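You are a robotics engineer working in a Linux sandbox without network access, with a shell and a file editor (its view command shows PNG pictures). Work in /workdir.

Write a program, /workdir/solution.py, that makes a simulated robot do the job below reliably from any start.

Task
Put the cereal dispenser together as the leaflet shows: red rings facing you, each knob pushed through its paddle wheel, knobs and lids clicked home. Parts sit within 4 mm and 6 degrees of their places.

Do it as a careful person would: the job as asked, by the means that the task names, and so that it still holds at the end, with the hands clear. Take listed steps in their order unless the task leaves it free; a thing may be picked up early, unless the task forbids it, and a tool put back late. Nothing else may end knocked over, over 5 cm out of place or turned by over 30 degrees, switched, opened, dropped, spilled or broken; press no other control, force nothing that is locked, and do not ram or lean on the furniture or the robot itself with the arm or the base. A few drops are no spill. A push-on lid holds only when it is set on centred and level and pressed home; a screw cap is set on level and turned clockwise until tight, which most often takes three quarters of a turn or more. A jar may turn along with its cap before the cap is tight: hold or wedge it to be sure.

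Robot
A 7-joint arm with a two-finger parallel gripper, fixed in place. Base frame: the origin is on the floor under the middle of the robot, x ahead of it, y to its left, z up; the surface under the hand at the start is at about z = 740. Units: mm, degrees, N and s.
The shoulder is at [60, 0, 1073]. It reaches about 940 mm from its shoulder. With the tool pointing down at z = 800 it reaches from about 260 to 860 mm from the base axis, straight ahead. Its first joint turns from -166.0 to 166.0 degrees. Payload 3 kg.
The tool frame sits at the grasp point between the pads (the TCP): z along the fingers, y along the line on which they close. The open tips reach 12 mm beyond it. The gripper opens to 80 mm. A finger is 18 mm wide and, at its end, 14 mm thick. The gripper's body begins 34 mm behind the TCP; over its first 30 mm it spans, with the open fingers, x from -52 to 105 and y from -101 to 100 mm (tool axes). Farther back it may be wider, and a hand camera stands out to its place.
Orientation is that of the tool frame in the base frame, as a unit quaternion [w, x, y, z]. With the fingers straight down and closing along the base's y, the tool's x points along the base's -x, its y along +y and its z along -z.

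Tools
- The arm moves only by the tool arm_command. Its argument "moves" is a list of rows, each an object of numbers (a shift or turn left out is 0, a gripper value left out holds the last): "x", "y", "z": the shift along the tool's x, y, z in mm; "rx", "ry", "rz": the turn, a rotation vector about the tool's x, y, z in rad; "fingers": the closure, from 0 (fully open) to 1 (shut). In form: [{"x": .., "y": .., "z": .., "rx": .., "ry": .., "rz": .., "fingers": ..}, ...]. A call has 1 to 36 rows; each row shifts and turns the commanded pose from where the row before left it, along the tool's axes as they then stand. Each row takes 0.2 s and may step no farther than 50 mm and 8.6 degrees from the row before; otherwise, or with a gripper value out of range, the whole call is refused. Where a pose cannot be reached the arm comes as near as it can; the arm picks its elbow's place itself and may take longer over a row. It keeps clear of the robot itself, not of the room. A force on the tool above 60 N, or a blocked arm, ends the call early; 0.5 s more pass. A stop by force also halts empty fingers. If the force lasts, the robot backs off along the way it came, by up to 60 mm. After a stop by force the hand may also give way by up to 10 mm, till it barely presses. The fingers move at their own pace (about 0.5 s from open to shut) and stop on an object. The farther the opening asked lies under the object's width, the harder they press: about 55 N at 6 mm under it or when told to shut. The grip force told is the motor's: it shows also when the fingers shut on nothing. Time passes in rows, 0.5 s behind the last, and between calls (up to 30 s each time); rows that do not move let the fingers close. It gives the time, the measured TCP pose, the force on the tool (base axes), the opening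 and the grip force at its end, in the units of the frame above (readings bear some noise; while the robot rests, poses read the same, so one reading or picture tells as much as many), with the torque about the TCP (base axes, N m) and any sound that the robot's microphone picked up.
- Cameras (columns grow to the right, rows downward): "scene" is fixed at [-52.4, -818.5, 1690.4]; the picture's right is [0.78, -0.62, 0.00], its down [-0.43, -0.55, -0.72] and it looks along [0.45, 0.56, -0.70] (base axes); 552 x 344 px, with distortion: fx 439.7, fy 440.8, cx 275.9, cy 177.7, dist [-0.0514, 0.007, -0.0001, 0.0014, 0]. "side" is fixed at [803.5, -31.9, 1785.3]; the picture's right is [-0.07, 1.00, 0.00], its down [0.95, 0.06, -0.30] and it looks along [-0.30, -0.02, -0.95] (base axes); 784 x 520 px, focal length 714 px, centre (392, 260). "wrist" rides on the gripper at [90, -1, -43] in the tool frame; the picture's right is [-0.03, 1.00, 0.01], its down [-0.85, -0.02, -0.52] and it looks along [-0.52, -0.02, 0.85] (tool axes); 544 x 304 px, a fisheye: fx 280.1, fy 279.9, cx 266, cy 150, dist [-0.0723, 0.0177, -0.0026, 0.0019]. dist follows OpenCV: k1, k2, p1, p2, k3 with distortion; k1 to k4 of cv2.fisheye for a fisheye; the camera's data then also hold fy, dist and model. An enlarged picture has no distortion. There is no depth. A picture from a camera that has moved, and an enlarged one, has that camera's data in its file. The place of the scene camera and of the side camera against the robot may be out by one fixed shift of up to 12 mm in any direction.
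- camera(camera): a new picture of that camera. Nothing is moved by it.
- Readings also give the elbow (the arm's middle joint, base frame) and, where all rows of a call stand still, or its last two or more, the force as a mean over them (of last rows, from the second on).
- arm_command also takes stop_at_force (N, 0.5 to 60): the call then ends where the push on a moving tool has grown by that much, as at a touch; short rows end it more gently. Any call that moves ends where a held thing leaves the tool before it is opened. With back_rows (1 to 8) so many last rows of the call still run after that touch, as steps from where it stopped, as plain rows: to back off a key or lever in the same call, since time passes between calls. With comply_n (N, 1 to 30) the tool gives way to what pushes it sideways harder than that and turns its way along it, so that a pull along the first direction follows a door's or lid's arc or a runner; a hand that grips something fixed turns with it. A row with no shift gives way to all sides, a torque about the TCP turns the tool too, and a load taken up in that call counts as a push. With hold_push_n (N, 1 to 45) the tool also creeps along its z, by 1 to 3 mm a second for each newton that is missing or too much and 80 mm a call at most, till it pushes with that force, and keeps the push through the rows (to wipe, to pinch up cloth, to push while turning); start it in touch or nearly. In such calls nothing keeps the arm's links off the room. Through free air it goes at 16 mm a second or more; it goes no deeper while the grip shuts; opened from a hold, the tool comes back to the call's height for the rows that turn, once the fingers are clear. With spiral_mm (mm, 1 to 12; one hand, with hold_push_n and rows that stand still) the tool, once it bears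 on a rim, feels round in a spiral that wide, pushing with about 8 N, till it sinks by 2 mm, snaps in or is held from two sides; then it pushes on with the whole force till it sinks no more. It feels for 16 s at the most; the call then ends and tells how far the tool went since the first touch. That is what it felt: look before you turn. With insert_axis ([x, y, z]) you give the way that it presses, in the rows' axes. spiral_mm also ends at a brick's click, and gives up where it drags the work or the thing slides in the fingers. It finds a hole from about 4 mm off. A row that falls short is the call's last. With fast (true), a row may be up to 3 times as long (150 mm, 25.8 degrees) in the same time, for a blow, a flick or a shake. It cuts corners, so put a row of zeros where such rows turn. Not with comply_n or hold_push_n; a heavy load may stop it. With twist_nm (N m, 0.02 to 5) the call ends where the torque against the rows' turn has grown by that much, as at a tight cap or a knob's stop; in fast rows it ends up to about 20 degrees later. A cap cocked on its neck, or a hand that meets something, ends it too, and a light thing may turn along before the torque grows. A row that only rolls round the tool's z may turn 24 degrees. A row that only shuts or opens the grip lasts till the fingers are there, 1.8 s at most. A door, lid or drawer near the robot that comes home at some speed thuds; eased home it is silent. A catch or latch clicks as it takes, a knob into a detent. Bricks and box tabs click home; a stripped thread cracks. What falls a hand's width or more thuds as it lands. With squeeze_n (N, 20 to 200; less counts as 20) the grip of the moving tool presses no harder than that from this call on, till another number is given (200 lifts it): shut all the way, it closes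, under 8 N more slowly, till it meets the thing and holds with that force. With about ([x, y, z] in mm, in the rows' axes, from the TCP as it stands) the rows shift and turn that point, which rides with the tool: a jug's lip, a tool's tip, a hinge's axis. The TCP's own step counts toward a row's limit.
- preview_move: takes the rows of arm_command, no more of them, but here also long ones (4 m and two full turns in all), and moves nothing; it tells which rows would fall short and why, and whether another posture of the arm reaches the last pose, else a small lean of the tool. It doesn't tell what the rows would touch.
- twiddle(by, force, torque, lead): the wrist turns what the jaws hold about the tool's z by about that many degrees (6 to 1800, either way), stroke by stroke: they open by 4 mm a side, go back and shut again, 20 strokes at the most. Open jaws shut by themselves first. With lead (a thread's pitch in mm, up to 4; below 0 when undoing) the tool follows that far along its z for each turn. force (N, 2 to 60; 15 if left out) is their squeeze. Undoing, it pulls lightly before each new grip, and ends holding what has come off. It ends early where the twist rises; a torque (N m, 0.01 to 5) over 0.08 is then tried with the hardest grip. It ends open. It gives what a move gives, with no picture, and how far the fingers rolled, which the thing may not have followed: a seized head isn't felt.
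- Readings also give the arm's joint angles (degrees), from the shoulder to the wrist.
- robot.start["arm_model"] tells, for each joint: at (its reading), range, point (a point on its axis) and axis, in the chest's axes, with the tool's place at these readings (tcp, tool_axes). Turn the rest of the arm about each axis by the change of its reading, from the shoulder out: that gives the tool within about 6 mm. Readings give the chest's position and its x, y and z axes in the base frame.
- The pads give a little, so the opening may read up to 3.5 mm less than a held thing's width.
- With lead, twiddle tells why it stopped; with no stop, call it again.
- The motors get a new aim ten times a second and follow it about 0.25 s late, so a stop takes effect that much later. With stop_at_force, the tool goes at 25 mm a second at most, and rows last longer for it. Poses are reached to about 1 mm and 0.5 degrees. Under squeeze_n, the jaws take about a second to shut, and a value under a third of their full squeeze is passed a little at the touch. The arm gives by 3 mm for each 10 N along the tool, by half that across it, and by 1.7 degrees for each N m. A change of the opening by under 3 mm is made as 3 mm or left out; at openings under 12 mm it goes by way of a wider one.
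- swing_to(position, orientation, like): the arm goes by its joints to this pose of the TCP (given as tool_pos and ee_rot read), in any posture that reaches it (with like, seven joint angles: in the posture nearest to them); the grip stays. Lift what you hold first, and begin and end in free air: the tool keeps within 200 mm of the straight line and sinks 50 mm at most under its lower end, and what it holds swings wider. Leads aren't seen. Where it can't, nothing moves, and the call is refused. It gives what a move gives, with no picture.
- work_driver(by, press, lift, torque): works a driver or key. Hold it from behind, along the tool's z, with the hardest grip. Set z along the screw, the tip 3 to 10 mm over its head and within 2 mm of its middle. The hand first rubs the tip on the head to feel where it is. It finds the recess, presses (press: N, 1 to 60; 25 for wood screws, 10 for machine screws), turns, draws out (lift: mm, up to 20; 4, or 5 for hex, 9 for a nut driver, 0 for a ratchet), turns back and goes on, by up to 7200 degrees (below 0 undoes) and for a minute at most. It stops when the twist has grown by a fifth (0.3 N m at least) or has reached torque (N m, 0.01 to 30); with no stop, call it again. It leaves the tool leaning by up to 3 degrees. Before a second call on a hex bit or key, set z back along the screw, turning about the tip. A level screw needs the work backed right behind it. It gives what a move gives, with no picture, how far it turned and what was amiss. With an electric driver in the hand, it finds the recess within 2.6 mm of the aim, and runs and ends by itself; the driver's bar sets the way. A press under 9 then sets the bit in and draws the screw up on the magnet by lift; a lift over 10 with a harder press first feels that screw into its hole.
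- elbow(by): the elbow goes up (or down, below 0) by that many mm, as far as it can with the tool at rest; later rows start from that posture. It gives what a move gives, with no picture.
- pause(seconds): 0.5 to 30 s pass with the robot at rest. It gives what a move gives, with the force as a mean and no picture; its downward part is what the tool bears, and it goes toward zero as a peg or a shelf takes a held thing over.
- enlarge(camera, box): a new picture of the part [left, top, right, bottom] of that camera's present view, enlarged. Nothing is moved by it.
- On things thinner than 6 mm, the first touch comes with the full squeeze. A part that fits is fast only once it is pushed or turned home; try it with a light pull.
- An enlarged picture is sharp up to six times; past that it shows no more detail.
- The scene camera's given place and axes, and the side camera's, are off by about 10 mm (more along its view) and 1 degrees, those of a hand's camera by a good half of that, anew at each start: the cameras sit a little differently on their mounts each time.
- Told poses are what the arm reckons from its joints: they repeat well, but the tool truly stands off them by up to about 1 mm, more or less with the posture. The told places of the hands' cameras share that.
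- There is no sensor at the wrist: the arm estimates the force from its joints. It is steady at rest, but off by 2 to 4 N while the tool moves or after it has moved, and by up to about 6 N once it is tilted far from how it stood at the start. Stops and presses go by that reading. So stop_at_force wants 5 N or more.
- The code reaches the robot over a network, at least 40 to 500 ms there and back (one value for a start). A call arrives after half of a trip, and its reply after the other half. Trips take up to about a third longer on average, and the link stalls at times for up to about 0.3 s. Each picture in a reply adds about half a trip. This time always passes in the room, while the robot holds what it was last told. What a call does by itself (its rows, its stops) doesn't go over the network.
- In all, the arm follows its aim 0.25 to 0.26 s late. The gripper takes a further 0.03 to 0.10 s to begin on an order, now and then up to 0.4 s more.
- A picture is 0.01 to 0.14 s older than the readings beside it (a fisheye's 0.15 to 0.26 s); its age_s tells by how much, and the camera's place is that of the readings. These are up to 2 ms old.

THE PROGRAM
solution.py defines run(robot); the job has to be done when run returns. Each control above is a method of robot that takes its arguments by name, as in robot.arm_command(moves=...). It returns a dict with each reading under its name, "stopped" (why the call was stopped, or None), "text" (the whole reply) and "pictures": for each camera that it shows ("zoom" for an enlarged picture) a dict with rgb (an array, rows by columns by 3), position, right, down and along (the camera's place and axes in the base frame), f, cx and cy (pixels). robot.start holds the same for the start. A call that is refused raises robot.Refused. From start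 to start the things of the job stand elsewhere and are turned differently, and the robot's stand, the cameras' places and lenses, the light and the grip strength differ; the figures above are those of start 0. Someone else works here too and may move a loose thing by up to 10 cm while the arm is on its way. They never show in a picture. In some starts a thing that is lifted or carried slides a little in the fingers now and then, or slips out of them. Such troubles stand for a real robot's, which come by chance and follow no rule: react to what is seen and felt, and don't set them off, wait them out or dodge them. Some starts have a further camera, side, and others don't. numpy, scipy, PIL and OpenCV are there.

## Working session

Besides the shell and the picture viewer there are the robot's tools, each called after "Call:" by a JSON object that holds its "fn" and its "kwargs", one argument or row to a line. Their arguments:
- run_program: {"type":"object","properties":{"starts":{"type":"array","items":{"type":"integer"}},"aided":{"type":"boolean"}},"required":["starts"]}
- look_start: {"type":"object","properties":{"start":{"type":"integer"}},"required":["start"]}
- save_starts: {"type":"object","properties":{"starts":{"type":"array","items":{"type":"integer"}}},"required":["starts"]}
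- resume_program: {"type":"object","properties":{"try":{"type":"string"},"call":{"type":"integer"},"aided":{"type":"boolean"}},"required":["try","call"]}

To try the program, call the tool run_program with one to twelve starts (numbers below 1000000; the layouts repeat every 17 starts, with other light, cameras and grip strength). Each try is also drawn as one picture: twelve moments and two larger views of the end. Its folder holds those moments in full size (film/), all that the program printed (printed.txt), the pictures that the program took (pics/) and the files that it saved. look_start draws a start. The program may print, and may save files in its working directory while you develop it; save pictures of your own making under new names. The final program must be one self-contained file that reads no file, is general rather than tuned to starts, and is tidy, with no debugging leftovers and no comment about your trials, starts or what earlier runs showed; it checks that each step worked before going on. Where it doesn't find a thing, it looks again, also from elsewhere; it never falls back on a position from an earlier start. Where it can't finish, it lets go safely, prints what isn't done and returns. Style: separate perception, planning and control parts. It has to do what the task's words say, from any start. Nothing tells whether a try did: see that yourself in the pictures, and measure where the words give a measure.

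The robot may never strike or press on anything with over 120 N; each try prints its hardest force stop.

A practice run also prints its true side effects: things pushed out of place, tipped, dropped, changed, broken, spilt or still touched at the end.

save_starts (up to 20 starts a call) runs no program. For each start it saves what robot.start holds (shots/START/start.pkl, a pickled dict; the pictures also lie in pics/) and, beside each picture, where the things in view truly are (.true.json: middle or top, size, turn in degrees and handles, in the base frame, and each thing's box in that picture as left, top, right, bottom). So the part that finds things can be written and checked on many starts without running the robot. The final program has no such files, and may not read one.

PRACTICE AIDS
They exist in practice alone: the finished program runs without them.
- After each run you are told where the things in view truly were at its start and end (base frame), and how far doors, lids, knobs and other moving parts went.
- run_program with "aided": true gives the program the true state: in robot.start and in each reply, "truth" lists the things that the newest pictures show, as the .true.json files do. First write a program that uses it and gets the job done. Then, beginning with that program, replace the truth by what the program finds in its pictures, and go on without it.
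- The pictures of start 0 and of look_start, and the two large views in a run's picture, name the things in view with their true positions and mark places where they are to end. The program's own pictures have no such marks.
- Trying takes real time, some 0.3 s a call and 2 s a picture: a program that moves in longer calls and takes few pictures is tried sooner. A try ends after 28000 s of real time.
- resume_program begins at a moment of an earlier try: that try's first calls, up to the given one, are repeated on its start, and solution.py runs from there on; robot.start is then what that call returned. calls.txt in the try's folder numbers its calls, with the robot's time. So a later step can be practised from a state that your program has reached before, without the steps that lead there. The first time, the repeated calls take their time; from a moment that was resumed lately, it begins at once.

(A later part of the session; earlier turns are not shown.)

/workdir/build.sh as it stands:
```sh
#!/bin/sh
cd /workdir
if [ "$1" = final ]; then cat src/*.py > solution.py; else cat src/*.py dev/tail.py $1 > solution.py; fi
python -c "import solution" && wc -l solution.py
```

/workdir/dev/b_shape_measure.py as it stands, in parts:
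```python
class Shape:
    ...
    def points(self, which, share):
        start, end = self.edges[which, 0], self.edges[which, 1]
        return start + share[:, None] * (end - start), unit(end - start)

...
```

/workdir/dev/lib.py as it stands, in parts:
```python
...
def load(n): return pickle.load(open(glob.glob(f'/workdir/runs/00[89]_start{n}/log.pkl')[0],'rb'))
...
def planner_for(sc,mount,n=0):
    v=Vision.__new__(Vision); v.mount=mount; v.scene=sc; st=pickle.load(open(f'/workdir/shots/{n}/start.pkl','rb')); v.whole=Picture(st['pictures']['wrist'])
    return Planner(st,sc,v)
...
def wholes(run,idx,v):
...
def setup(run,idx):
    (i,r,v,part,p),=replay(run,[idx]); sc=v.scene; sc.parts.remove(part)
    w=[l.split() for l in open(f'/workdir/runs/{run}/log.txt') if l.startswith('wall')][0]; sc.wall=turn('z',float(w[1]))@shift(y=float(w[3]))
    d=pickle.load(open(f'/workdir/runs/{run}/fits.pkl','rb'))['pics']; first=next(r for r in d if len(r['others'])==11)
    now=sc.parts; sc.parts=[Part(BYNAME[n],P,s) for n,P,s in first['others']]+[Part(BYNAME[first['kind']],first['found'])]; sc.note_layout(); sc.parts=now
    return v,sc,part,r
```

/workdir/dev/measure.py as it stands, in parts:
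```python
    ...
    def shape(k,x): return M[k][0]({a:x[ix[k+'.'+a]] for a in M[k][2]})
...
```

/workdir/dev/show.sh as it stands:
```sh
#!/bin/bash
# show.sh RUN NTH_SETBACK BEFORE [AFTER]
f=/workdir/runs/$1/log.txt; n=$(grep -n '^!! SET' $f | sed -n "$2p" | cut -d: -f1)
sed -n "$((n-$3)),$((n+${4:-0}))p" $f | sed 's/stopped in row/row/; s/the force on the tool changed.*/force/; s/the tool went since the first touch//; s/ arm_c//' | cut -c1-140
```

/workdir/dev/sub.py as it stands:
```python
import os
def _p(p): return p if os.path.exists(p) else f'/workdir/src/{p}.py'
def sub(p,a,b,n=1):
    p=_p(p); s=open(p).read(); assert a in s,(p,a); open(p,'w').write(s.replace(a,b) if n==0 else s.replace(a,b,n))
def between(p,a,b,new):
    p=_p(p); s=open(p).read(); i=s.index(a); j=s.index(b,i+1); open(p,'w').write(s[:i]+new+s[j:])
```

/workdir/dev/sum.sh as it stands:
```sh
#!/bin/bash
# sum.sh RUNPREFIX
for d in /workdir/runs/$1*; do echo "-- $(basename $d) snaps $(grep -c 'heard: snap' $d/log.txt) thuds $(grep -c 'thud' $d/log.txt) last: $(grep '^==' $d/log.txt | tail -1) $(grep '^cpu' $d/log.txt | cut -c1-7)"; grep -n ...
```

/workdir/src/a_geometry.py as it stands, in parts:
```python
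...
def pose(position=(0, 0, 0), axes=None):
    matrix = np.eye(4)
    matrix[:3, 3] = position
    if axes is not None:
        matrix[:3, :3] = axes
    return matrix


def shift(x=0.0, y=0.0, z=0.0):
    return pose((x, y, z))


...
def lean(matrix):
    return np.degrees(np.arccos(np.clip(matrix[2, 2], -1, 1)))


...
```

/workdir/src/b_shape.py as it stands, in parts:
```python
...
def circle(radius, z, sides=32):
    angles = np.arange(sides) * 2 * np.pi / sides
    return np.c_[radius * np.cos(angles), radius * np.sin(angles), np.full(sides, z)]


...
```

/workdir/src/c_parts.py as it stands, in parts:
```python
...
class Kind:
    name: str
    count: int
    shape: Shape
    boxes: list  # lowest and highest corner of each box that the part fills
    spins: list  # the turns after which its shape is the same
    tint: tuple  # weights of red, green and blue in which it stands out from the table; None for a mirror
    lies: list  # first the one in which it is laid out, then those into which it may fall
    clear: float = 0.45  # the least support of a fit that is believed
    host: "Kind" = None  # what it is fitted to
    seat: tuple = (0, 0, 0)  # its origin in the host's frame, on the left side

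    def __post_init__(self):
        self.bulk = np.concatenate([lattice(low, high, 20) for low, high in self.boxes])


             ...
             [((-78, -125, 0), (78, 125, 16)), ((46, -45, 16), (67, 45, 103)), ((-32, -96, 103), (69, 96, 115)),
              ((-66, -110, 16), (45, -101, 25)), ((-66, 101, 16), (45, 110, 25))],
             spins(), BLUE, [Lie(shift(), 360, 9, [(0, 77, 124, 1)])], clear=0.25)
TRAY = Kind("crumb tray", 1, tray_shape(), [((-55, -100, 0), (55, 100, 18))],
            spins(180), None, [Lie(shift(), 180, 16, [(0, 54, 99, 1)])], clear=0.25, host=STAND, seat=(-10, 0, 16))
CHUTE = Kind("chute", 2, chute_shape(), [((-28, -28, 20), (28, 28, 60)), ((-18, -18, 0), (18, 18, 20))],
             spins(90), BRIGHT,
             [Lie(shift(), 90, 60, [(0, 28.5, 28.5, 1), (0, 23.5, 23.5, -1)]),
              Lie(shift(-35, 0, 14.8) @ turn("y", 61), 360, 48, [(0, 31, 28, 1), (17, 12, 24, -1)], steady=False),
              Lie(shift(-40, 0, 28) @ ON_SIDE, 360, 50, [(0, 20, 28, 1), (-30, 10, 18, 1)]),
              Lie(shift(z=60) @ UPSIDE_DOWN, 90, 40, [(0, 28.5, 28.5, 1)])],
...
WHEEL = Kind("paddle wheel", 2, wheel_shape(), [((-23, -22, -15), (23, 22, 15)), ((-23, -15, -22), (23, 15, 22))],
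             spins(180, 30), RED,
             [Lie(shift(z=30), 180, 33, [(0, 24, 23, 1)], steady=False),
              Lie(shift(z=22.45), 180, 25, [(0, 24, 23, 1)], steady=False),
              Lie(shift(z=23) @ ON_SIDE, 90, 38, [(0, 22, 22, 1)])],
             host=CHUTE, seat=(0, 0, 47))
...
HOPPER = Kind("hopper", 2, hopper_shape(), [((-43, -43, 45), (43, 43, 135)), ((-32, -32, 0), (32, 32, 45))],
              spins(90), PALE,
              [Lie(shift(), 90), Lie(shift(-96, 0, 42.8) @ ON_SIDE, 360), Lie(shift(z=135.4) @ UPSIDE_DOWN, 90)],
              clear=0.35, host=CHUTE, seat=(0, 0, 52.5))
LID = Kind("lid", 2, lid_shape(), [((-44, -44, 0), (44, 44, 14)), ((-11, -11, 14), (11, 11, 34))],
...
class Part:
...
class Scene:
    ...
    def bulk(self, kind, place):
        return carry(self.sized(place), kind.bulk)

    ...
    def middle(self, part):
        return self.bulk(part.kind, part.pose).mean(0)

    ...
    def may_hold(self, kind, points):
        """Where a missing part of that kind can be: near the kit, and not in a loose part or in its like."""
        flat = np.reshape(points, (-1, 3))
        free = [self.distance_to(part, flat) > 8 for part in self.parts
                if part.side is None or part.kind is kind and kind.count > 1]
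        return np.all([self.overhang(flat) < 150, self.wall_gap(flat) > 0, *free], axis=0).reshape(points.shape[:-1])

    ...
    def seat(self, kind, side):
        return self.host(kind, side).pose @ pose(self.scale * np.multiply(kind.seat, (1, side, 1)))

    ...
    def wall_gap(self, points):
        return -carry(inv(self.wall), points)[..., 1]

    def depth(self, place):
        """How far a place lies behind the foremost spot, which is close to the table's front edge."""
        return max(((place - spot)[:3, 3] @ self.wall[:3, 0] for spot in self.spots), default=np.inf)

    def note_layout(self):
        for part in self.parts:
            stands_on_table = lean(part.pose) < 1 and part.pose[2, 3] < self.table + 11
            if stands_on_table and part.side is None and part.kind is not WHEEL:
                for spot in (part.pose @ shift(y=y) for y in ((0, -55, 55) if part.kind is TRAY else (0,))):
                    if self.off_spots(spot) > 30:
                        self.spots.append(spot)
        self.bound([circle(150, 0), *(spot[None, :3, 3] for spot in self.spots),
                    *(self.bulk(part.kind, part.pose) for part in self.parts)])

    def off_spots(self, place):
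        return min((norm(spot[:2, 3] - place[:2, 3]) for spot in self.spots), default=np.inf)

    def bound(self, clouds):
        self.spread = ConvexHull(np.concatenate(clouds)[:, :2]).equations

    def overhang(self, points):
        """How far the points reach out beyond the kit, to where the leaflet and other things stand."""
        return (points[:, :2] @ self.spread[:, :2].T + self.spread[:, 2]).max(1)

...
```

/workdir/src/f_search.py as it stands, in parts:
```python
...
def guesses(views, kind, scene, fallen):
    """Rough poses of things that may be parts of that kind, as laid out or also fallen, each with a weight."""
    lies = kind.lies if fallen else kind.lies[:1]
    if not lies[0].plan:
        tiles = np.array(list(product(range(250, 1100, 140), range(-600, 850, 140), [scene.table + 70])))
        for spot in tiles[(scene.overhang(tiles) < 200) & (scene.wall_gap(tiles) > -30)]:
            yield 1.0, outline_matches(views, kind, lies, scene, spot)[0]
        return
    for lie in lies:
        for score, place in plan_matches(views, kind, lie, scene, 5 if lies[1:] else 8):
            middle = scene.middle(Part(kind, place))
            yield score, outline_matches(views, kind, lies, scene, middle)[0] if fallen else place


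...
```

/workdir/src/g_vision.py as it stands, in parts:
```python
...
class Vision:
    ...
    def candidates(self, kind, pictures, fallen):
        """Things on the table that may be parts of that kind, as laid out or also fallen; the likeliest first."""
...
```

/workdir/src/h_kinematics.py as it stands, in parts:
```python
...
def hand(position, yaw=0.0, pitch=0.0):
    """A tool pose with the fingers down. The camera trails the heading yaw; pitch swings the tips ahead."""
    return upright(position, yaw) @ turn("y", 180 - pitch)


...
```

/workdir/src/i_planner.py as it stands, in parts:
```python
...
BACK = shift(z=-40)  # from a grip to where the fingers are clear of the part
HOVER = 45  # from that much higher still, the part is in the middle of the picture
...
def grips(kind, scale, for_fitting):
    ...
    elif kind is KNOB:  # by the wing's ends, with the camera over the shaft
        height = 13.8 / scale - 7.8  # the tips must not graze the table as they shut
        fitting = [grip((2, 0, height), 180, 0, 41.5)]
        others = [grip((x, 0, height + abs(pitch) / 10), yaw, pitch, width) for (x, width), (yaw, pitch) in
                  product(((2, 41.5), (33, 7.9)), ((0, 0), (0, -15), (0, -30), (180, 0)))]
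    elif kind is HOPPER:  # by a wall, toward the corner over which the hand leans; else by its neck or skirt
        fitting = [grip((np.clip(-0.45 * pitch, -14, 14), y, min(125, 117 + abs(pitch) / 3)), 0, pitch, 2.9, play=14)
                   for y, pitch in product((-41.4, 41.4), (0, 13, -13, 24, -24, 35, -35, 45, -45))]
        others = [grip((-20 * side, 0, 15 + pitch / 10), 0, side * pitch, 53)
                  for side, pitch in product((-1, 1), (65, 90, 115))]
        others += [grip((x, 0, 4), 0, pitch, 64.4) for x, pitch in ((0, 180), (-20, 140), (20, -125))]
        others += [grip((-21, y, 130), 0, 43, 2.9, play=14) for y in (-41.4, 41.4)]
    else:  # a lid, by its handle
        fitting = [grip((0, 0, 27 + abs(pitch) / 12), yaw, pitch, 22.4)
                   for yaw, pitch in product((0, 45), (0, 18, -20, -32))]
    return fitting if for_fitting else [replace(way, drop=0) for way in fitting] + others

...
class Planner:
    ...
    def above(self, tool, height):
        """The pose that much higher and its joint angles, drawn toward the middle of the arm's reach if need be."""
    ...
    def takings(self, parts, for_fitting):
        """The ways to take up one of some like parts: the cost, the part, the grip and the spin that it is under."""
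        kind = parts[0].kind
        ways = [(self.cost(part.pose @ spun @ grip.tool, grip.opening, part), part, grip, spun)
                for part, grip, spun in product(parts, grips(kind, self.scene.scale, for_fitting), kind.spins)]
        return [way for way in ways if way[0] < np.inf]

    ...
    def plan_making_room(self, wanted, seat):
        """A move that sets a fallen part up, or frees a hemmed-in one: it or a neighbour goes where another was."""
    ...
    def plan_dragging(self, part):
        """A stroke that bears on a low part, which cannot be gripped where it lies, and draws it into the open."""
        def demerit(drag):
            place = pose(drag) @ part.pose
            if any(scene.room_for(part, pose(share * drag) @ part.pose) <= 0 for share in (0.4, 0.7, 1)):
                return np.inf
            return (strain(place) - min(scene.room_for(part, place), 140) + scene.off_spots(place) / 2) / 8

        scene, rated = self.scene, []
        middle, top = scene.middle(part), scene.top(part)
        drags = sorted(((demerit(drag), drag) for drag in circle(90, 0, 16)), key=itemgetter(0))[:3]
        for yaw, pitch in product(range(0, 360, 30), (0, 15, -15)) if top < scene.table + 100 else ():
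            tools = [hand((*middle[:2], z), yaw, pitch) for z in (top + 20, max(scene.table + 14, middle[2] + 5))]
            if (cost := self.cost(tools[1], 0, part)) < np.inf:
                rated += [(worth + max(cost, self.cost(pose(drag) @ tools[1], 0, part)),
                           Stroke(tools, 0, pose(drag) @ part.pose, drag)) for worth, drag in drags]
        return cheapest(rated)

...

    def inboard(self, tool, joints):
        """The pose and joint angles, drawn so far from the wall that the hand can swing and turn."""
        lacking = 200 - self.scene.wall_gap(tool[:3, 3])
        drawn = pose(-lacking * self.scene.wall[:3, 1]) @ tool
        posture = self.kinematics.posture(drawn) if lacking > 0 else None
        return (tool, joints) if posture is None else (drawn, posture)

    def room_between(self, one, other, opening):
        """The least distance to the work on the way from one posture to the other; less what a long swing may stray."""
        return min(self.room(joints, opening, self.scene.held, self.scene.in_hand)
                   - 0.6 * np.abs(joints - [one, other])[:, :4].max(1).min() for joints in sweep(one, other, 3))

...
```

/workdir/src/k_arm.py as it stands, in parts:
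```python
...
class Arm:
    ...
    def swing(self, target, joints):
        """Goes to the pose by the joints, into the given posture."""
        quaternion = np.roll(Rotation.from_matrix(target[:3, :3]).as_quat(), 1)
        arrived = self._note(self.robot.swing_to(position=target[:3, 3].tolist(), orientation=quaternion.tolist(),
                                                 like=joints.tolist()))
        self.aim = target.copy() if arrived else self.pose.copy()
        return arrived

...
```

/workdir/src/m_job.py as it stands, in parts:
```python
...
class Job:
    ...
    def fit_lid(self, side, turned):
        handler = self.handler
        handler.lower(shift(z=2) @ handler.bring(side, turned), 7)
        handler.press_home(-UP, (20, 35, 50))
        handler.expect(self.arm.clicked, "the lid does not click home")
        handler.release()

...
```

View /tmp/m.png

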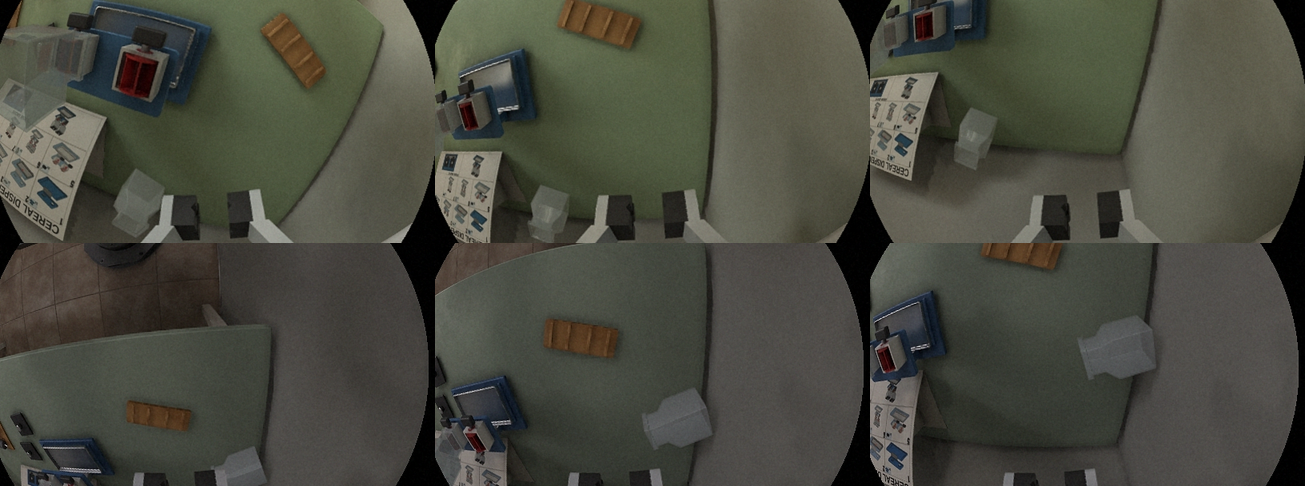

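```bash
cd /workdir && cat > /tmp/e.py <<'EOF'
exec(open('/workdir/dev/sub.py').read())
sub('c_parts','''    host: "Kind" = None''','''    stray: float = 150  # how far from the kit it may get
    host: "Kind" = None''')
sub('c_parts','clear=0.35, host=CHUTE','clear=0.35, stray=290, host=CHUTE')
sub('c_parts','''((-66, -110, 16), (45, -101, 25)), ((-66, 101, 16), (45, 110, 25))],''','''((-66, -110, 16), (45, -101, 25)), ((-66, 101, 16), (45, 110, 25)), ((-16, -74, 90), (21, 74, 103))],''')
sub('c_parts','''        return np.all([self.overhang(flat) < 150, self.wall_gap(flat) > 0, *free], axis=0).reshape(points.shape[:-1])''','''        near = (self.overhang(flat) < kind.stray) & (self.wall_gap(flat) > 0)
        return np.all([near, *free], axis=0).reshape(points.shape[:-1])''')
between('c_parts','    def depth','    def off_spots','''    def depth(self, place):
        """How far a place lies behind the foremost spot, which is close to the table's front edge."""
        return max(((place - spot)[:3, 3] @ self.wall[:3, 0] for spot in self.spots), default=np.inf)

    def behind_kit(self, place):
        """How far a place lies behind the hindmost spot, toward the leaflet and the back wall."""
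        return min(((place - spot)[:3, 3] @ self.wall[:3, 0] for spot in self.spots), default=0.0)

    def note_layout(self):
        for part in [part for part in self.parts if part.side is None and self.behind_kit(part.pose) < 50]:
            if lean(part.pose) < 1 and part.pose[2, 3] < self.table + 11 and part.kind is not WHEEL:
                for spot in (part.pose @ shift(y=y) for y in ((0, -55, 55) if part.kind is TRAY else (0,))):
                    if self.off_spots(spot) > 30:
                        self.spots.append(spot)
        self.bound([circle(150, 0), *(spot[None, :3, 3] for spot in self.spots),
                    *(self.bulk(part.kind, part.pose) for part in self.parts)])

''')
sub('f_search','''        for spot in tiles[(scene.overhang(tiles) < 200) & (scene.wall_gap(tiles) > -30)]:''','''        for spot in tiles[(scene.overhang(tiles) < (kind.stray if fallen else 200)) & (scene.wall_gap(tiles) > -30)]:''')
between('i_planner','    def inboard','    def room_between','''    def inboard(self, tool, joints):
        """The pose and joint angles, drawn in from the wall and from behind the kit, so that the hand can swing."""
        scene = self.scene
        behind = scene.behind_kit(tool) - 50 if scene.held or tool[2, 3] < scene.table + 340 else 0
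        lacking = np.maximum((behind, 200 - scene.wall_gap(tool[:3, 3]), 0), 0)
        drawn = pose(-scene.wall[:3, :3] @ lacking) @ tool
        posture = self.kinematics.posture(drawn) if lacking.any() else None
        return (tool, joints) if posture is None else (drawn, posture)

''')
sub('i_planner','''        for yaw, pitch in product(range(0, 360, 30), (0, 15, -15)) if top < scene.table + 100 else ():
            tools = [hand((*middle[:2], z), yaw, pitch) for z in (top + 20, max(scene.table + 14, middle[2] + 5))]''','''        for yaw, pitch in product(range(0, 360, 30), (0, 15, -15, 30, 45)) if top < scene.table + 100 else ():
            tools = [hand((*middle[:2], z), yaw, pitch) for z in (top + 20, max(scene.table + 14, top - 18))]''')
EOF
python3 /tmp/e.py; grep 'hopper sup' runs/063_start218/log.txt | tail -2; cat > /tmp/t.py <<'EOF'
exec(open('/workdir/dev/lib.py').read())
import os
cases={'063_start220':(129,[652,656,659,662,665,668,672,677,682]),'063_start217':(124,[634,638,642,645,648,652,655,659,664,669])}
if not os.path.exists('/tmp/far.pkl'):
    out={}
    for run,(i,w) in cases.items():
        v,sc,_,_=setup(run,i); W=wholes(run,w,v); C=v.candidates(HOPPER,W,True); print([sc.middle(c).round() for c in C[:4]]); out[run]=(i,C[0].pose)
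    d=pickle.load(open('/workdir/runs/063_start218/fits.pkl','rb'))['pics']; i=max(k for k,r in enumerate(d) if r['kind']=='hopper' and r['found'][1,3]>400); out['063_start218']=(i,d[i]['found'])
    pickle.dump(out,open('/tmp/far.pkl','wb'))
for run,(i,P) in pickle.load(open('/tmp/far.pkl','rb')).items():
    v,sc,_,_=setup(run,i); h=Part(HOPPER,P); sc.parts.append(h); sc.note_layout(); pl=planner_for(sc,v.mount)
    print(run,sc.middle(h),'behind',sc.behind_kit(P),[(round(c,1),(p.pose@s@g.tool)[:3,3].round().tolist(),round(180-lean(p.pose@s@g.tool))) for c,p,g,s in pl.takings([h],False)])
    m=pl.plan_making_room(h,sc.seat(HOPPER,1))
    if m: print(' move',(P@m[0][1].tool)[:3].round(2).T.tolist(),'to',m[1][:3,3],lean(m[1]))
    s=pl.plan_dragging(h)
    if s: print(' drag',s.tools[1][:3].round(2).T.tolist(),s.drag)
EOF
python3 /tmp/t.py
```

```text
    o164 hopper sup 0.61 [-0.3 -0.7  0.7 -0.   0.2 -0.1] at [796.6  19.8 879. ] 17.1
    o170 hopper sup 0.61 [ 0. -0.  0.  0. -0. -0.] at [757.8 493.9 777.9] 119.3
[array([851.,  -8., 787.]), array([ 605., -391.,  787.]), array([ 735., -405.,  787.]), array([270., 150., 815.])]
[array([932., 133., 808.]), array([ 507., -413.,  781.]), array([265., 440., 781.]), array([274., 311., 808.])]
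063_start220 [851.25  -7.9  786.98] behind 149.59166584104503 [(np.float64(2.4), [834.0, 35.0, 809.0], 0), (np.float64(6.0), [835.0, 32.0, 809.0], 25), (np.float64(2.0), [834.0, 35.0, 809.0], 0), (np.float64(5.6), [835.0, 32.0, 809.0], 25), (np.float64(11.4), [826.0, 55.0, 809.0], 50), (np.float64(7.6), [826.0, 55.0, 809.0], 35)]
 move [[-0.37, 0.93, -0.0], [0.93, 0.37, 0.0], [0.0, -0.0, -1.0], [834.37, 34.61, 808.58]] to [597.91 239.43 786.98] 89.99999999999999
 drag [[-0.87, -0.5, -0.0], [-0.5, 0.87, 0.0], [0.0, 0.0, -1.0], [851.25, -7.9, 815.42]] [-34.44  83.15   0.  ]
063_start217 [932.09 133.25 808.01] behind 253.76392022320607 [(np.float64(6.5), [914.0, 142.0, 871.0], 40)]
 move [[0.69, -0.33, 0.64], [-0.43, -0.9, -0.0], [0.58, -0.27, -0.77], [913.75, 141.93, 871.28]] to [694.9  353.75 875.33] 179.99999914622634
063_start218 [726.72 549.14 777.89] behind 16.113229378237236 []
 drag [[-0.43, -0.75, -0.5], [-0.87, 0.5, 0.0], [0.25, 0.43, -0.87], [726.72, 549.14, 800.98]] [ -0. -90.   0.]
```

```bash
cd /workdir && python3 dev/resume.py 063_start218 170 && ./build.sh /tmp/x.py && dev/show.sh 063_start218 4 0 6
```

```text
2107 solution.py
!! SETBACK swing/check_hold the hopper slipped out of the fingers
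  537 t965 empty_hand  [716.1, 368.7, 928.0] F [1.0, 0.0, 1.5] w 17.0  
  538 t966 empty_hand/back_off  [715.9, 368.7, 968.1] F [-0.8, -0.7, 0.6] w 17.0  
  539 t968 empty_hand  [715.9, 368.6, 996.6] F [1.8, 0.5, 1.0] w 17.0  
  540 t969 take_stock/find_stand_again  [715.9, 368.7, 997.0] F [1.6, 0.6, 1.0] w 80.0  
  541 t971 travel/swing swing  [638.7, 23.9, 1107.8] F [2.0, 0.3, -0.1] w 80.0  
    o129 stand sup 0.53 [ 0.   0.3  0.  -0.   0.   0.4] at [778.5  69.4 737.6] 17.6
```

Call:
{"fn": "resume_program", "kwargs": {
  "try": "063_start218",
  "call": 541
}}

```text
start 218: the program ran to its end; ended at 1663 s after 334 calls; force stops 0; side effects: none; picture: runs/064_start218/film.png
truly, at the start (base frame, mm): dispenser stand middle [779.0, 70.0, 792.0], turned 107.0 degrees; crumb tray middle [591.0, 107.0, 746.0], turned -70.0 degrees; chute middle [468.0, 296.0, 766.0], turned -93.0 degrees; paddle wheel middle [576.0, 376.0, 766.0], turned 84.0 degrees; clear hopper middle [765.0, 296.0, 802.0], turned -28.0 degrees; chute middle [446.0, 381.0, 766.0], turned -128.0 degrees; paddle wheel middle [568.0, 300.0, 766.0], turned -97.0 degrees; clear hopper middle [749.0, 452.0, 802.0], turned 29.0 degrees; wing knob middle [569.0, -49.0, 745.0], turned -90.0 degrees; square lid middle [825.0, -149.0, 754.0], turned -71.0 degrees; wing knob middle [588.0, -152.0, 745.0], turned -78.0 degrees; square lid middle [699.0, -137.0, 754.0], turned -68.0 degrees; thumb nut middle [580.0, -373.0, 746.0], turned -39.0 degrees; thumb nut middle [644.0, -372.0, 746.0], turned -95.0 degrees; axle keeper middle [602.0, -447.0, 753.0], turned -58.0 degrees
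truly, at the end (base frame, mm): dispenser stand middle [779.0, 70.0, 792.0], turned -73.0 degrees; crumb tray middle [769.0, 67.0, 761.0], turned -73.0 degrees; chute middle [796.0, 20.0, 857.0], turned -73.0 degrees; paddle wheel middle [797.0, 21.0, 873.0], turned -73.0 degrees; clear hopper middle [795.0, 20.0, 943.0], turned -73.0 degrees; chute middle [765.0, 123.0, 857.0], turned -73.0 degrees; paddle wheel middle [765.0, 123.0, 873.0], turned 107.0 degrees; clear hopper middle [764.0, 123.0, 943.0], turned -163.0 degrees; wing knob middle [749.0, 118.0, 873.0], turned -73.0 degrees; square lid middle [795.0, 20.0, 1016.0], turned -163.0 degrees; wing knob middle [780.0, 15.0, 873.0], turned -73.0 degrees; square lid middle [764.0, 123.0, 1016.0], turned 17.0 degrees
Setback: the fingers missed the hopper.
Setback: the lid does not click home.
The dispenser is put together.
```

```bash
cd /workdir; grep 'hopper sup\|poke\|^!!\|^==' runs/064_start218/log.txt | sed 's/\[[^]]*\] at//' | cut -c1-120 | head -16; dev/show.sh 064_start218 1 5; dev/show.sh 064_start218 2 12 4; dev/sum.sh 063_start214; dev/show.sh 063_start214 1 12 2
```

```text
    o1 hopper sup 0.62  [796.1  19.8 879.2] 17.0
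    o7 hopper sup 0.62  [757.4 493.5 777.8] 119.2
== hopper 1
  32 t1032 rearrange/poke arm_c  [666.3, 411.4, 1148.0] F [1.5, -1.1, 1.7] w 80.0  
    o8 hopper sup 0.59  [756.  493.  777.6] 119.0
  38 t1044 rearrange/poke arm_c  [716.0, 531.2, 918.3] F [1.4, -2.0, 2.0] w 0.0  
  39 t1046 poke/creep arm_c stop8 [715.4, 531.2, 872.5] F [0.1, 0.4, 3.4] w 0.0  
  40 t1051 rearrange/poke arm_c stop18 [724.8, 549.3, 838.1] F [0.8, -1.7, 2.3] w 0.0  
  41 t1053 rearrange/poke arm_c stop18 [726.6, 549.2, 833.5] F [-0.6, -0.9, 5.1] w 0.0  stopped in row 8: the force on t
  42 t1060 rearrange/poke arm_c hold7 [728.8, 463.2, 833.6] F [0.4, 3.9, 14.6] w 0.0  
  43 t1062 poke/back_off arm_c  [717.5, 443.8, 860.3] F [0.2, 0.8, 0.6] w 0.0  
    o10 hopper sup 0.64  [748.2 417.8 778.1] 119.6
  54 t1086 rearrange/poke arm_c  [696.5, 382.6, 1028.7] F [-0.3, 2.8, 1.6] w 80.0  
    o11 hopper sup 0.65  [747.8 417.6 777.9] 119.5
  60 t1094 rearrange/poke arm_c  [707.8, 467.2, 922.8] F [1.3, -0.3, 1.7] w 0.0  
  61 t1097 poke/creep arm_c stop8 [707.9, 467.3, 876.7] F [2.3, 0.3, 1.9] w 0.0  
  78 t1144 rearrange/pick  [696.2, 371.8, 878.4] F [0.4, 1.0, 2.6] w 61.9  
  79 t1146 pick/creep stop8 [697.3, 372.0, 832.3] F [1.6, 1.6, 3.3] w 61.9  
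    o15 hopper sup 0.70 [-0.7 -0.9  2.  -0.9  0.   0. ] at [715.7 341.5 778.1] 121.3
  82 t1152 rearrange/pick stop8 [705.9, 358.8, 798.6] F [0.4, -0.7, 5.6] w 58.9  
  83 t1154 rearrange/pick  [705.2, 358.9, 797.7] F [0.6, -0.4, 3.5] w 57.7  
!! SETBACK rearrange/pick the fingers missed the hopper
    o51 lid* sup 0.56 [ 2.7 -0.1 -3.  -0.4 -0.4 -0.3] at [ 758.   -13.8 1056.9] 17.4
  265 t1532 lower/creep stop8 [798.6, 20.6, 1084.3] F [2.9, -0.1, -1.2] w 20.7  
  266 t1534 hold_at/creep stop8 [798.1, 20.2, 1046.3] F [1.7, 2.2, 1.3] w 20.7  
    o52 lid* sup 0.61 [-0.2 -0.1  0.2  0.2  0.   0.1] at [ 796.1   19.4 1017.3] 16.4
    o53 lid* sup 0.66 [ 1.9  0.8 -2.5 -1.4  0.2 -0.2] at [ 794.4   22.1 1019.3] 17.2
  269 t1538 hold_at/creep stop8 [797.6, 20.7, 1046.5] F [1.6, 2.6, 2.0] w 20.7  
  270 t1539 lower/set_in  [798.1, 20.6, 1043.8] F [2.0, 2.2, 2.4] w 20.7  
  271 t1541 lower/set_in stop12 comp3 [798.3, 20.6, 1032.5] F [1.7, 2.2, 8.8] w 20.7  
  272 t1543 fit_lid/press_home stop11 [798.4, 21.9, 1031.4] F [2.9, 3.1, 17.4] w 20.7  
  273 t1545 fit_lid/press_home stop18 [798.7, 20.8, 1031.0] F [3.1, 0.9, 32.3] w 20.7  
  274 t1547 fit_lid/press_home stop18 [798.9, 19.9, 1030.8] F [2.3, -0.7, 47.0] w 20.7  
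  275 t1549 fit_lid/press_home  [798.2, 20.1, 1030.9] F [4.2, 1.5, 8.1] w 20.7  
!! SETBACK install/fit_lid the lid does not click home
  276 t1551 empty_hand/back_off  [797.5, 20.5, 1072.5] F [1.6, 1.4, -0.3] w 20.7  
  277 t1552 travel/swing swing  [827.8, -154.0, 1063.5] F [3.5, 2.0, 2.7] w 20.7  
  278 t1563 hover/travel stop12 [827.3, -152.2, 823.7] F [1.6, 0.7, 0.1] w 20.7  
    o54 lid* sup 0.41 [ 0.   1.  -0.6 -0.8  2.   2. ] at [ 824.4 -151.6  795.6] 16.5
-- 063_start214 snaps 4 thuds 0 last: == lid -1 cpu 130
364:install/fit_lid the lid does not click home
416:install/fit_lid the lid does not click home
449:pick/sight the lid is not where it was
    o96 lid* sup 0.77 [-0.1 -0.5  0.2 -0.4 -0.2  0.2] at [ 705.2  382.1 1084.1] 148.9
  431 t697 lower/creep stop8 [705.3, 275.5, 1112.5] F [-1.4, 0.2, -1.0] w 22.6  
  432 t700 hold_at/creep stop8 [705.4, 275.7, 1074.8] F [0.2, -0.1, -0.8] w 22.6  
    o97 lid* sup 0.77 [ 0.5  0.2 -0.1  0.1 -0.5  0. ] at [ 704.8  275.5 1047. ] 148.4
    o98 lid* sup 0.77 [ 0.5  0.3  0.1  0.1 -1.1  0. ] at [ 705.   275.6 1046.9] 148.3
  435 t702 hold_at/creep stop8 [705.4, 275.8, 1074.6] F [-0.9, 1.5, 0.2] w 22.6  
  436 t704 lower/set_in  [705.8, 276.9, 1072.5] F [-0.3, 0.1, -0.2] w 22.6  
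  437 t705 lower/set_in stop12 comp3 [705.9, 276.2, 1058.1] F [0.6, 1.4, 3.8] w 22.6  
  438 t707 fit_lid/press_home stop16 [706.2, 276.5, 1057.7] F [-1.2, 0.1, 19.4] w 22.6  
  439 t710 fit_lid/press_home stop16 [706.3, 276.7, 1057.8] F [-1.1, 1.5, 2.9] w 22.6  row 6: force
  440 t713 fit_lid/press_home stop47 [706.9, 276.5, 1057.5] F [-3.8, -0.1, 39.8] w 22.6  
  441 t715 fit_lid/press_home  [706.1, 275.7, 1057.8] F [-0.5, 1.7, 4.1] w 22.6  
!! SETBACK install/fit_lid the lid does not click home
  442 t716 empty_hand/back_off  [706.7, 275.3, 1100.9] F [-0.3, 0.6, -0.6] w 22.6  
  443 t719 travel/swing swing  [508.8, -118.1, 1042.2] F [0.1, 0.7, -0.4] w 22.6  
```

```bash
cd /workdir && for r in 063_start214 064_start218; do sed -n '/^== lid/,$p' runs/$r/log.txt | grep 'press_home arm_c stop\|comp3\|^!!\|^==' | sed 's/stopped in row/row/; s/ arm_c//; s/ t[0-9]* [a-z_/]*//' | cut -c1-100; done; echo; for f in runs/06[0-3]*/log.txt; do grep 'fit_lid/press_home.*snap' $f | sed 's/.*stop\([0-9]*\).*/\1/' >/dev/null; awk '/fit_lid\/press_home arm_c stop/{n++; if(/snap/){printf "%d",n; n=0}} /fit_lid\/press_home arm_c  /{n=0}' $f; echo -n ' '; done
```

```text
== lid 1
  437 stop12 comp3 [705.9, 276.2, 1058.1] F [0.6, 1.4, 3.8] w 22.6  
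  438 stop16 [706.2, 276.5, 1057.7] F [-1.2, 0.1, 19.4] w 22.6  
  439 stop16 [706.3, 276.7, 1057.8] F [-1.1, 1.5, 2.9] w 22.6  row 6: the force on the tool changed 
  440 stop47 [706.9, 276.5, 1057.5] F [-3.8, -0.1, 39.8] w 22.6  
!! SETBACK install/fit_lid the lid does not click home
== lid 1
  498 stop12 comp3 [705.1, 276.0, 1058.4] F [-0.4, 0.7, 2.9] w 22.6  
  499 stop17 [705.6, 276.1, 1057.9] F [-1.8, 0.0, 18.5] w 22.6  
  500 stop16 [705.8, 276.6, 1058.2] F [-1.2, 0.9, 1.7] w 22.6  row 6: the force on the tool changed 
  501 stop48 [705.8, 276.5, 1057.8] F [-4.0, -1.2, 39.3] w 22.6  
!! SETBACK install/fit_lid the lid does not click home
== lid 1
!! SETBACK pick/sight the lid is not where it was
== lid 1
  621 stop12 comp3 [704.5, 276.5, 1058.7] F [0.0, 0.2, 4.0] w 22.6  
  622 stop16 [704.8, 276.8, 1058.4] F [-0.4, 1.2, 2.8] w 22.6  row 6: the force on the tool changed 
  623 stop32 [705.0, 276.8, 1058.2] F [0.0, 0.4, 26.4] w 22.6  
  624 stop24 [705.1, 276.7, 1056.9] F [-5.9, -1.6, 44.9] w 22.6  heard: snap
== lid -1
  654 stop12 comp3 [646.8, 176.8, 1059.2] F [-1.2, 0.3, 4.3] w 22.6  
  655 stop16 [646.8, 176.9, 1059.0] F [-2.4, 0.1, 19.8] w 22.6  
  656 stop15 [647.2, 176.5, 1059.1] F [-1.3, 0.2, 4.6] w 22.6  row 5: the force on the tool changed 
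  657 stop45 [646.5, 177.0, 1057.7] F [-5.4, 1.6, 39.9] w 22.6  heard: snap
== lid 1
  239 stop12 comp3 [763.3, 123.0, 1026.8] F [-0.3, 2.2, 4.2] w 20.7  
  240 stop16 [763.5, 123.1, 1025.6] F [-3.2, 1.6, 19.1] w 20.7  heard: snap
== lid -1
  271 stop12 comp3 [798.3, 20.6, 1032.5] F [1.7, 2.2, 8.8] w 20.7  
  272 stop11 [798.4, 21.9, 1031.4] F [2.9, 3.1, 17.4] w 20.7  
  273 stop18 [798.7, 20.8, 1031.0] F [3.1, 0.9, 32.3] w 20.7  
  274 stop18 [798.9, 19.9, 1030.8] F [2.3, -0.7, 47.0] w 20.7  
!! SETBACK install/fit_lid the lid does not click home
== lid -1
  324 stop12 comp3 [794.2, 20.5, 1027.5] F [2.7, 0.3, 2.1] w 20.7  
  325 stop18 [794.6, 20.4, 1026.5] F [0.7, 0.2, 17.4] w 20.7  heard: snap

22 21 23 11 12  11 32 21 22 33 11 11 11 13 32 11 33 11 11 12 33 33 21 11 11 33 23 11   11  
```

```bash
cd /workdir && sed -i 's/press_home(-UP, (20, 35, 50))/press_home(-UP, (20, 35, 50, 52, 52))/' src/m_job.py && python3 dev/resume.py 063_start217 124 && ./build.sh /tmp/x.py && dev/show.sh 063_start217 2 0 5
```

```text
2107 solution.py
!! SETBACK swing/check_hold the hopper slipped out of the fingers
  546 t912 empty_hand  [669.4, 281.5, 1028.4] F [0.2, 1.1, -0.3] w 17.0  
  547 t914 empty_hand/back_off  [669.2, 281.6, 1067.9] F [1.2, 1.5, -1.6] w 17.0  
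  548 t915 empty_hand  [669.3, 281.6, 1067.7] F [1.4, 1.5, -1.5] w 17.0  
  549 t916 take_stock/find_stand_again  [669.3, 281.6, 1068.4] F [0.4, 1.5, -1.5] w 79.9  
  550 t919 travel/swing swing  [441.3, 67.1, 1099.8] F [0.6, 1.8, 0.8] w 79.9  
```

Call:
{"fn": "resume_program", "kwargs": {
  "try": "063_start217",
  "call": 549
}}

```text
start 217: the program ran to its end; ended at 1813 s after 476 calls; force stops 0; side effects: none; picture: runs/065_start217/film.png
truly, at the start (base frame, mm): dispenser stand middle [594.0, 79.0, 796.0], turned -95.0 degrees; crumb tray middle [415.0, 160.0, 746.0], turned -106.0 degrees; chute middle [381.0, 323.0, 768.0], turned -76.0 degrees; paddle wheel middle [546.0, 411.0, 768.0], turned 59.0 degrees; clear hopper middle [695.0, 354.0, 806.0], turned -107.0 degrees; chute middle [429.0, 454.0, 768.0], turned -70.0 degrees; paddle wheel middle [505.0, 342.0, 768.0], turned 59.0 degrees; clear hopper middle [695.0, 492.0, 806.0], turned -22.0 degrees; wing knob middle [428.0, -49.0, 745.0], turned -55.0 degrees; square lid middle [616.0, -175.0, 755.0], turned -155.0 degrees; wing knob middle [405.0, -146.0, 745.0], turned -82.0 degrees; square lid middle [420.0, -243.0, 755.0], turned 22.0 degrees; wheel rest middle [526.0, 376.0, 744.0], turned -121.0 degrees
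truly, at the end (base frame, mm): dispenser stand middle [595.0, 79.0, 796.0], turned -95.0 degrees; crumb tray middle [584.0, 81.0, 763.0], turned -95.0 degrees; chute middle [592.0, 22.0, 864.0], turned -95.0 degrees; paddle wheel middle [592.0, 22.0, 881.0], turned 85.0 degrees; clear hopper middle [591.0, 21.0, 956.0], turned -95.0 degrees; chute middle [603.0, 136.0, 864.0], turned -95.0 degrees; paddle wheel middle [602.0, 136.0, 881.0], turned -95.0 degrees; clear hopper middle [602.0, 137.0, 956.0], turned -5.0 degrees; wing knob middle [573.0, 24.0, 881.0], turned -95.0 degrees; square lid middle [591.0, 21.0, 1033.0], turned -95.0 degrees; wing knob middle [584.0, 138.0, 881.0], turned -95.0 degrees; square lid middle [602.0, 137.0, 1033.0], turned 85.0 degrees
Setback: the arm was stopped on its way.
Setback: the arm was stopped on its way.
Setback: the fingers missed the hopper.
Setback: the fingers missed the hopper.
The dispenser is put together.
```

```bash
cd /workdir; grep 'hopper sup' runs/065_start217/log.txt | sed 's/\[[^]]*\] at//' | head -4; dev/show.sh 065_start217 1 5; dev/show.sh 065_start217 2 4; dev/show.sh 065_start217 3 4; dev/show.sh 065_start217 4 4
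```

```text
    o1 hopper sup 0.58  [591.5  23.1 887.9] -4.9
    o7 hopper sup 0.29  [ 512.4 -381.6  873.7] 173.9
    o9 hopper sup 0.25  [ 998.6 -283.2  780.7] -93.5
    o11 hopper sup 0.22  [ 785.9 -228.7  875.7] -86.9
   id hopper True lie 2 lean 0 floor 1
== hopper 1
  163 t1242 rearrange/pick  [794.0, 96.3, 1088.0] F [0.7, 1.6, 0.5] w 79.9  
  164 t1247 travel/swing swing  [730.3, 169.1, 940.3] F [1.1, 1.2, 0.1] w 79.9 q3=-36 
  165 t1250 hover/travel stop12 [780.9, 164.4, 939.9] F [0.8, 0.9, -0.2] w 79.9 q3=-44 out of reach, approached as far as the arm can: row 3
!! SETBACK hover/travel the arm was stopped on its way
== hopper 1
  198 t1312 rearrange/pick  [796.7, 91.7, 1105.6] F [0.3, 2.6, 0.9] w 79.9  
  199 t1317 travel/swing swing  [730.3, 168.6, 940.3] F [0.8, 1.3, 0.9] w 79.9 q3=-38 
  200 t1320 hover/travel stop12 [781.5, 163.5, 939.9] F [1.5, 2.3, 0.1] w 79.9 q3=-42 out of reach, approached as far as the arm can: row 3 
!! SETBACK hover/travel the arm was stopped on its way
  283 t1471 pick/creep stop8 [701.1, 301.9, 865.5] F [-1.3, 2.0, -0.9] w 64.8  
    o45 hopper sup 0.51 [ 2.1 -1.7 -0.6 -0.  -0.  -0.7] at [697.3 356.6 875.1] -178.1
  286 t1476 rearrange/pick stop8 [699.3, 335.6, 849.3] F [-1.4, 0.4, -1.7] w 64.8  
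  287 t1477 rearrange/pick  [699.2, 335.6, 849.5] F [0.2, 0.7, -2.2] w 0.0  
!! SETBACK rearrange/pick the fingers missed the hopper
  336 t1563 pick/creep stop8 [625.8, 419.2, 866.2] F [1.0, 1.5, 0.8] w 64.8  
    o57 hopper sup 0.58 [ 0.1 -0.6  0.2  0.   0.   0.1] at [676.3 393.2 875.3] -117.2
  339 t1568 rearrange/pick stop8 [658.4, 402.4, 849.0] F [0.6, 2.3, -0.3] w 64.8  
  340 t1570 rearrange/pick  [658.1, 402.3, 848.5] F [0.4, 1.5, -1.0] w 57.6  
!! SETBACK rearrange/pick the fingers missed the hopper
```

```bash
cd /workdir && sed -i 's|(-20 \* side, 0, 15 + pitch / 10)|(-20 * side, 0, 21.5 + pitch / 36)|' src/i_planner.py; sed -n '/ 23[3-9] t/,+24p' runs/065_start217/log.txt | head -26 | sed 's/stopped in row/row/; s/ arm_c//; s/ F \[[^]]*\]//' | cut -c1-125; cat > /tmp/t.py <<'EOF'
exec(open('/workdir/dev/lib.py').read())
run='063_start217'; i,P=pickle.load(open('/tmp/far.pkl','rb'))[run]
v,sc,_,_=setup(run,i); h=Part(HOPPER,P); sc.parts.append(h); sc.note_layout(); pl=planner_for(sc,v.mount)
c,p,g,s=pl.takings([h],False)[0]; T=P@s@g.tool
a,q=pl.above(T@BACK,HOVER); print(a[:3,3],q); b,q2=pl.inboard(a,q); print(b[:3,3],q2)
for f in np.linspace(0,1,6): print(pl.kinematics.posture(pose(f*(a-b)[:3,3])@b))
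EOF
python3 /tmp/t.py
```

```text
  233 t1383 rearrange/pick  [796.8, 91.7, 1106.0] w 79.9  
  234 t1386 travel/swing swing  [730.3, 167.2, 947.6] w 79.9  
  235 t1393 hover/travel stop12 [891.1, 153.3, 948.3] w 79.9  
    o38 hopper sup 0.69 [-0.3  1.6 -0.1  0.   0.   0.1] at [930.8 134.9 876.3] -115.6
  239 t1396 rearrange/pick  [890.1, 153.3, 948.0] w 75.8  
  240 t1399 pick/creep stop8 [889.7, 155.0, 902.9] w 75.8  
    o39 hopper sup 0.91 [-0.  -0.1  0.3 -0.   0.  -0. ] at [930.9 134.9 876. ] -115.5
  243 t1404 rearrange/pick stop8 [912.9, 142.9, 872.9] w 75.8  
  244 t1406 rearrange/pick  [912.8, 143.0, 873.0] w 66.7  
  245 t1407 pick/back_off  [913.5, 142.9, 916.6] w 66.7  
  246 t1410 hover/travel  [913.2, 142.3, 1036.5] w 66.7  
  247 t1412 hover/travel  [730.1, 157.0, 1037.1] w 66.7  
!! REFUSED swing_to {'position': array([ 695.6,  333.5, 1036.9]), 'orientation': array([-0.2,  0.7,  0.7,  0.2]), 'like': arr
  248 t1414 travel/swing swing  [730.5, 160.2, 1033.2] w 66.7  
  249 t1415 travel/swing swing  [728.4, 168.0, 1028.0] w 66.7  
  250 t1417 travel/swing swing  [725.6, 178.7, 1022.4] w 66.7  
  251 t1418 travel/swing swing  [720.8, 192.4, 1017.0] w 66.7  
  252 t1419 travel/swing swing  [715.9, 210.0, 1013.1] w 66.7  
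  253 t1421 travel/swing swing  [710.9, 229.8, 1011.9] w 66.7  
  254 t1422 travel/swing swing  [706.3, 253.5, 1012.9] w 66.7  
  255 t1423 travel/swing swing  [701.7, 279.2, 1017.0] w 66.7  
  256 t1425 travel/swing swing  [697.9, 306.0, 1025.1] w 66.7  
  257 t1426 travel/swing swing  [695.6, 333.5, 1037.8] w 66.7  
  258 t1431 hover/travel stop12 [695.7, 333.4, 931.6] w 66.7  
    o40 hopper* sup 0.75 [ 0.3  0.2 -0.   0.7 -1.4  0.1] at [694.7 352.9 934.3] 2.3
[890.51 152.92 946.92] [  15.77   50.72   -4.89   70.18  -39.35   32.87 -112.33]
[730.24 165.54 946.92] [ 18.25  24.88  -3.44 110.45 -63.45  26.37 -85.15]
[ 18.25  24.88  -3.44 110.45 -63.45  26.37 -85.15]
[ 17.87  29.23  -4.02 104.12 -59.25  26.53 -90.02]
[ 17.51  33.83  -4.52  97.24 -54.59  27.08 -95.25]
[  17.12   38.78   -4.92   89.61  -49.56   28.15 -100.77]
[  16.42   44.28   -4.88   80.81  -44.6    30.04 -106.39]
[  15.77   50.72   -4.89   70.18  -39.35   32.87 -112.33]
```

```bash
cd /workdir && python3 dev/resume.py 063_start220 129 && ./build.sh /tmp/x.py && cp -r src old/src_065
```

```text
2107 solution.py
```

Call:
{"fn": "resume_program", "kwargs": {
  "try": "063_start220",
  "call": 571
}}

```text
start 220: the program ran to its end; ended at 1458 s after 207 calls; force stops 0; side effects: none; picture: runs/066_start220/film.png
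truly, at the start (base frame, mm): dispenser stand middle [562.0, -120.0, 802.0], turned -98.0 degrees; crumb tray middle [391.0, -66.0, 750.0], turned -91.0 degrees; chute middle [360.0, 114.0, 773.0], turned -103.0 degrees; paddle wheel middle [520.0, 216.0, 773.0], turned -125.0 degrees; clear hopper middle [655.0, 152.0, 813.0], turned -97.0 degrees; chute middle [381.0, 244.0, 773.0], turned -91.0 degrees; paddle wheel middle [469.0, 146.0, 773.0], turned -125.0 degrees; clear hopper middle [704.0, 284.0, 813.0], turned -23.0 degrees; wing knob middle [368.0, -232.0, 749.0], turned -102.0 degrees; square lid middle [563.0, -384.0, 758.0], turned 169.0 degrees; wing knob middle [406.0, -310.0, 749.0], turned -90.0 degrees; square lid middle [359.0, -407.0, 758.0], turned -94.0 degrees; wheel rest middle [495.0, 181.0, 747.0], turned -126.0 degrees
truly, at the end (base frame, mm): dispenser stand middle [563.0, -120.0, 802.0], turned -98.0 degrees; crumb tray middle [551.0, -119.0, 767.0], turned -98.0 degrees; chute middle [574.0, -60.0, 875.0], turned -98.0 degrees; paddle wheel middle [574.0, -60.0, 893.0], turned -98.0 degrees; clear hopper middle [575.0, -60.0, 973.0], turned -98.0 degrees; chute middle [557.0, -180.0, 875.0], turned -98.0 degrees; paddle wheel middle [558.0, -180.0, 893.0], turned 82.0 degrees; clear hopper middle [558.0, -180.0, 973.0], turned -8.0 degrees; wing knob middle [555.0, -58.0, 894.0], turned -98.0 degrees; square lid middle [558.0, -180.0, 1056.0], turned 172.0 degrees; wing knob middle [538.0, -177.0, 894.0], turned -98.0 degrees; square lid middle [575.0, -60.0, 1056.0], turned -8.0 degrees
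The dispenser is put together.
```

```bash
cd /workdir && python3 dev/resume.py 063_start210 52 && ./build.sh /tmp/x.py
```

```text
2107 solution.py
```

Call:
{"fn": "resume_program", "kwargs": {
  "try": "063_start210",
  "call": 254
}}

```text
start 210: the program ran to its end; ended at 1575 s after 721 calls; force stops 0; side effects: none; picture: runs/067_start210/film.png
truly, at the start (base frame, mm): dispenser stand middle [701.0, -6.0, 788.0], turned -99.0 degrees; crumb tray middle [521.0, 13.0, 743.0], turned -72.0 degrees; chute middle [498.0, 171.0, 763.0], turned -74.0 degrees; paddle wheel middle [600.0, 409.0, 763.0], turned 102.0 degrees; clear hopper middle [865.0, 278.0, 798.0], turned -139.0 degrees; chute middle [484.0, 317.0, 763.0], turned -91.0 degrees; paddle wheel middle [609.0, 334.0, 763.0], turned 99.0 degrees; clear hopper middle [698.0, 352.0, 798.0], turned 102.0 degrees; wing knob middle [467.0, -126.0, 742.0], turned -79.0 degrees; square lid middle [702.0, -242.0, 750.0], turned 126.0 degrees; wing knob middle [459.0, -241.0, 742.0], turned -67.0 degrees; square lid middle [592.0, -193.0, 750.0], turned 167.0 degrees; wheel rest middle [608.0, 372.0, 741.0], turned -78.0 degrees
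truly, at the end (base frame, mm): dispenser stand middle [705.0, -6.0, 788.0], turned -100.0 degrees; crumb tray middle [695.0, -5.0, 758.0], turned -100.0 degrees; chute middle [698.0, -58.0, 852.0], turned -100.0 degrees; paddle wheel middle [718.0, 45.0, 867.0], turned 80.0 degrees; clear hopper middle [717.0, 44.0, 936.0], turned 170.0 degrees; chute middle [717.0, 45.0, 852.0], turned -100.0 degrees; paddle wheel middle [699.0, -58.0, 867.0], turned 80.0 degrees; clear hopper middle [699.0, -58.0, 936.0], turned 80.0 degrees; wing knob middle [700.0, 48.0, 868.0], turned -100.0 degrees; square lid middle [699.0, -58.0, 1008.0], turned 170.0 degrees; wing knob middle [681.0, -55.0, 868.0], turned -100.0 degrees; square lid middle [717.0, 44.0, 1008.0], turned 169.0 degrees
Setback: the crumb tray slipped out of the fingers.
Setback: the chute is not where it was.
Setback: the paddle wheel slipped out of the fingers.
The dispenser is put together.
```

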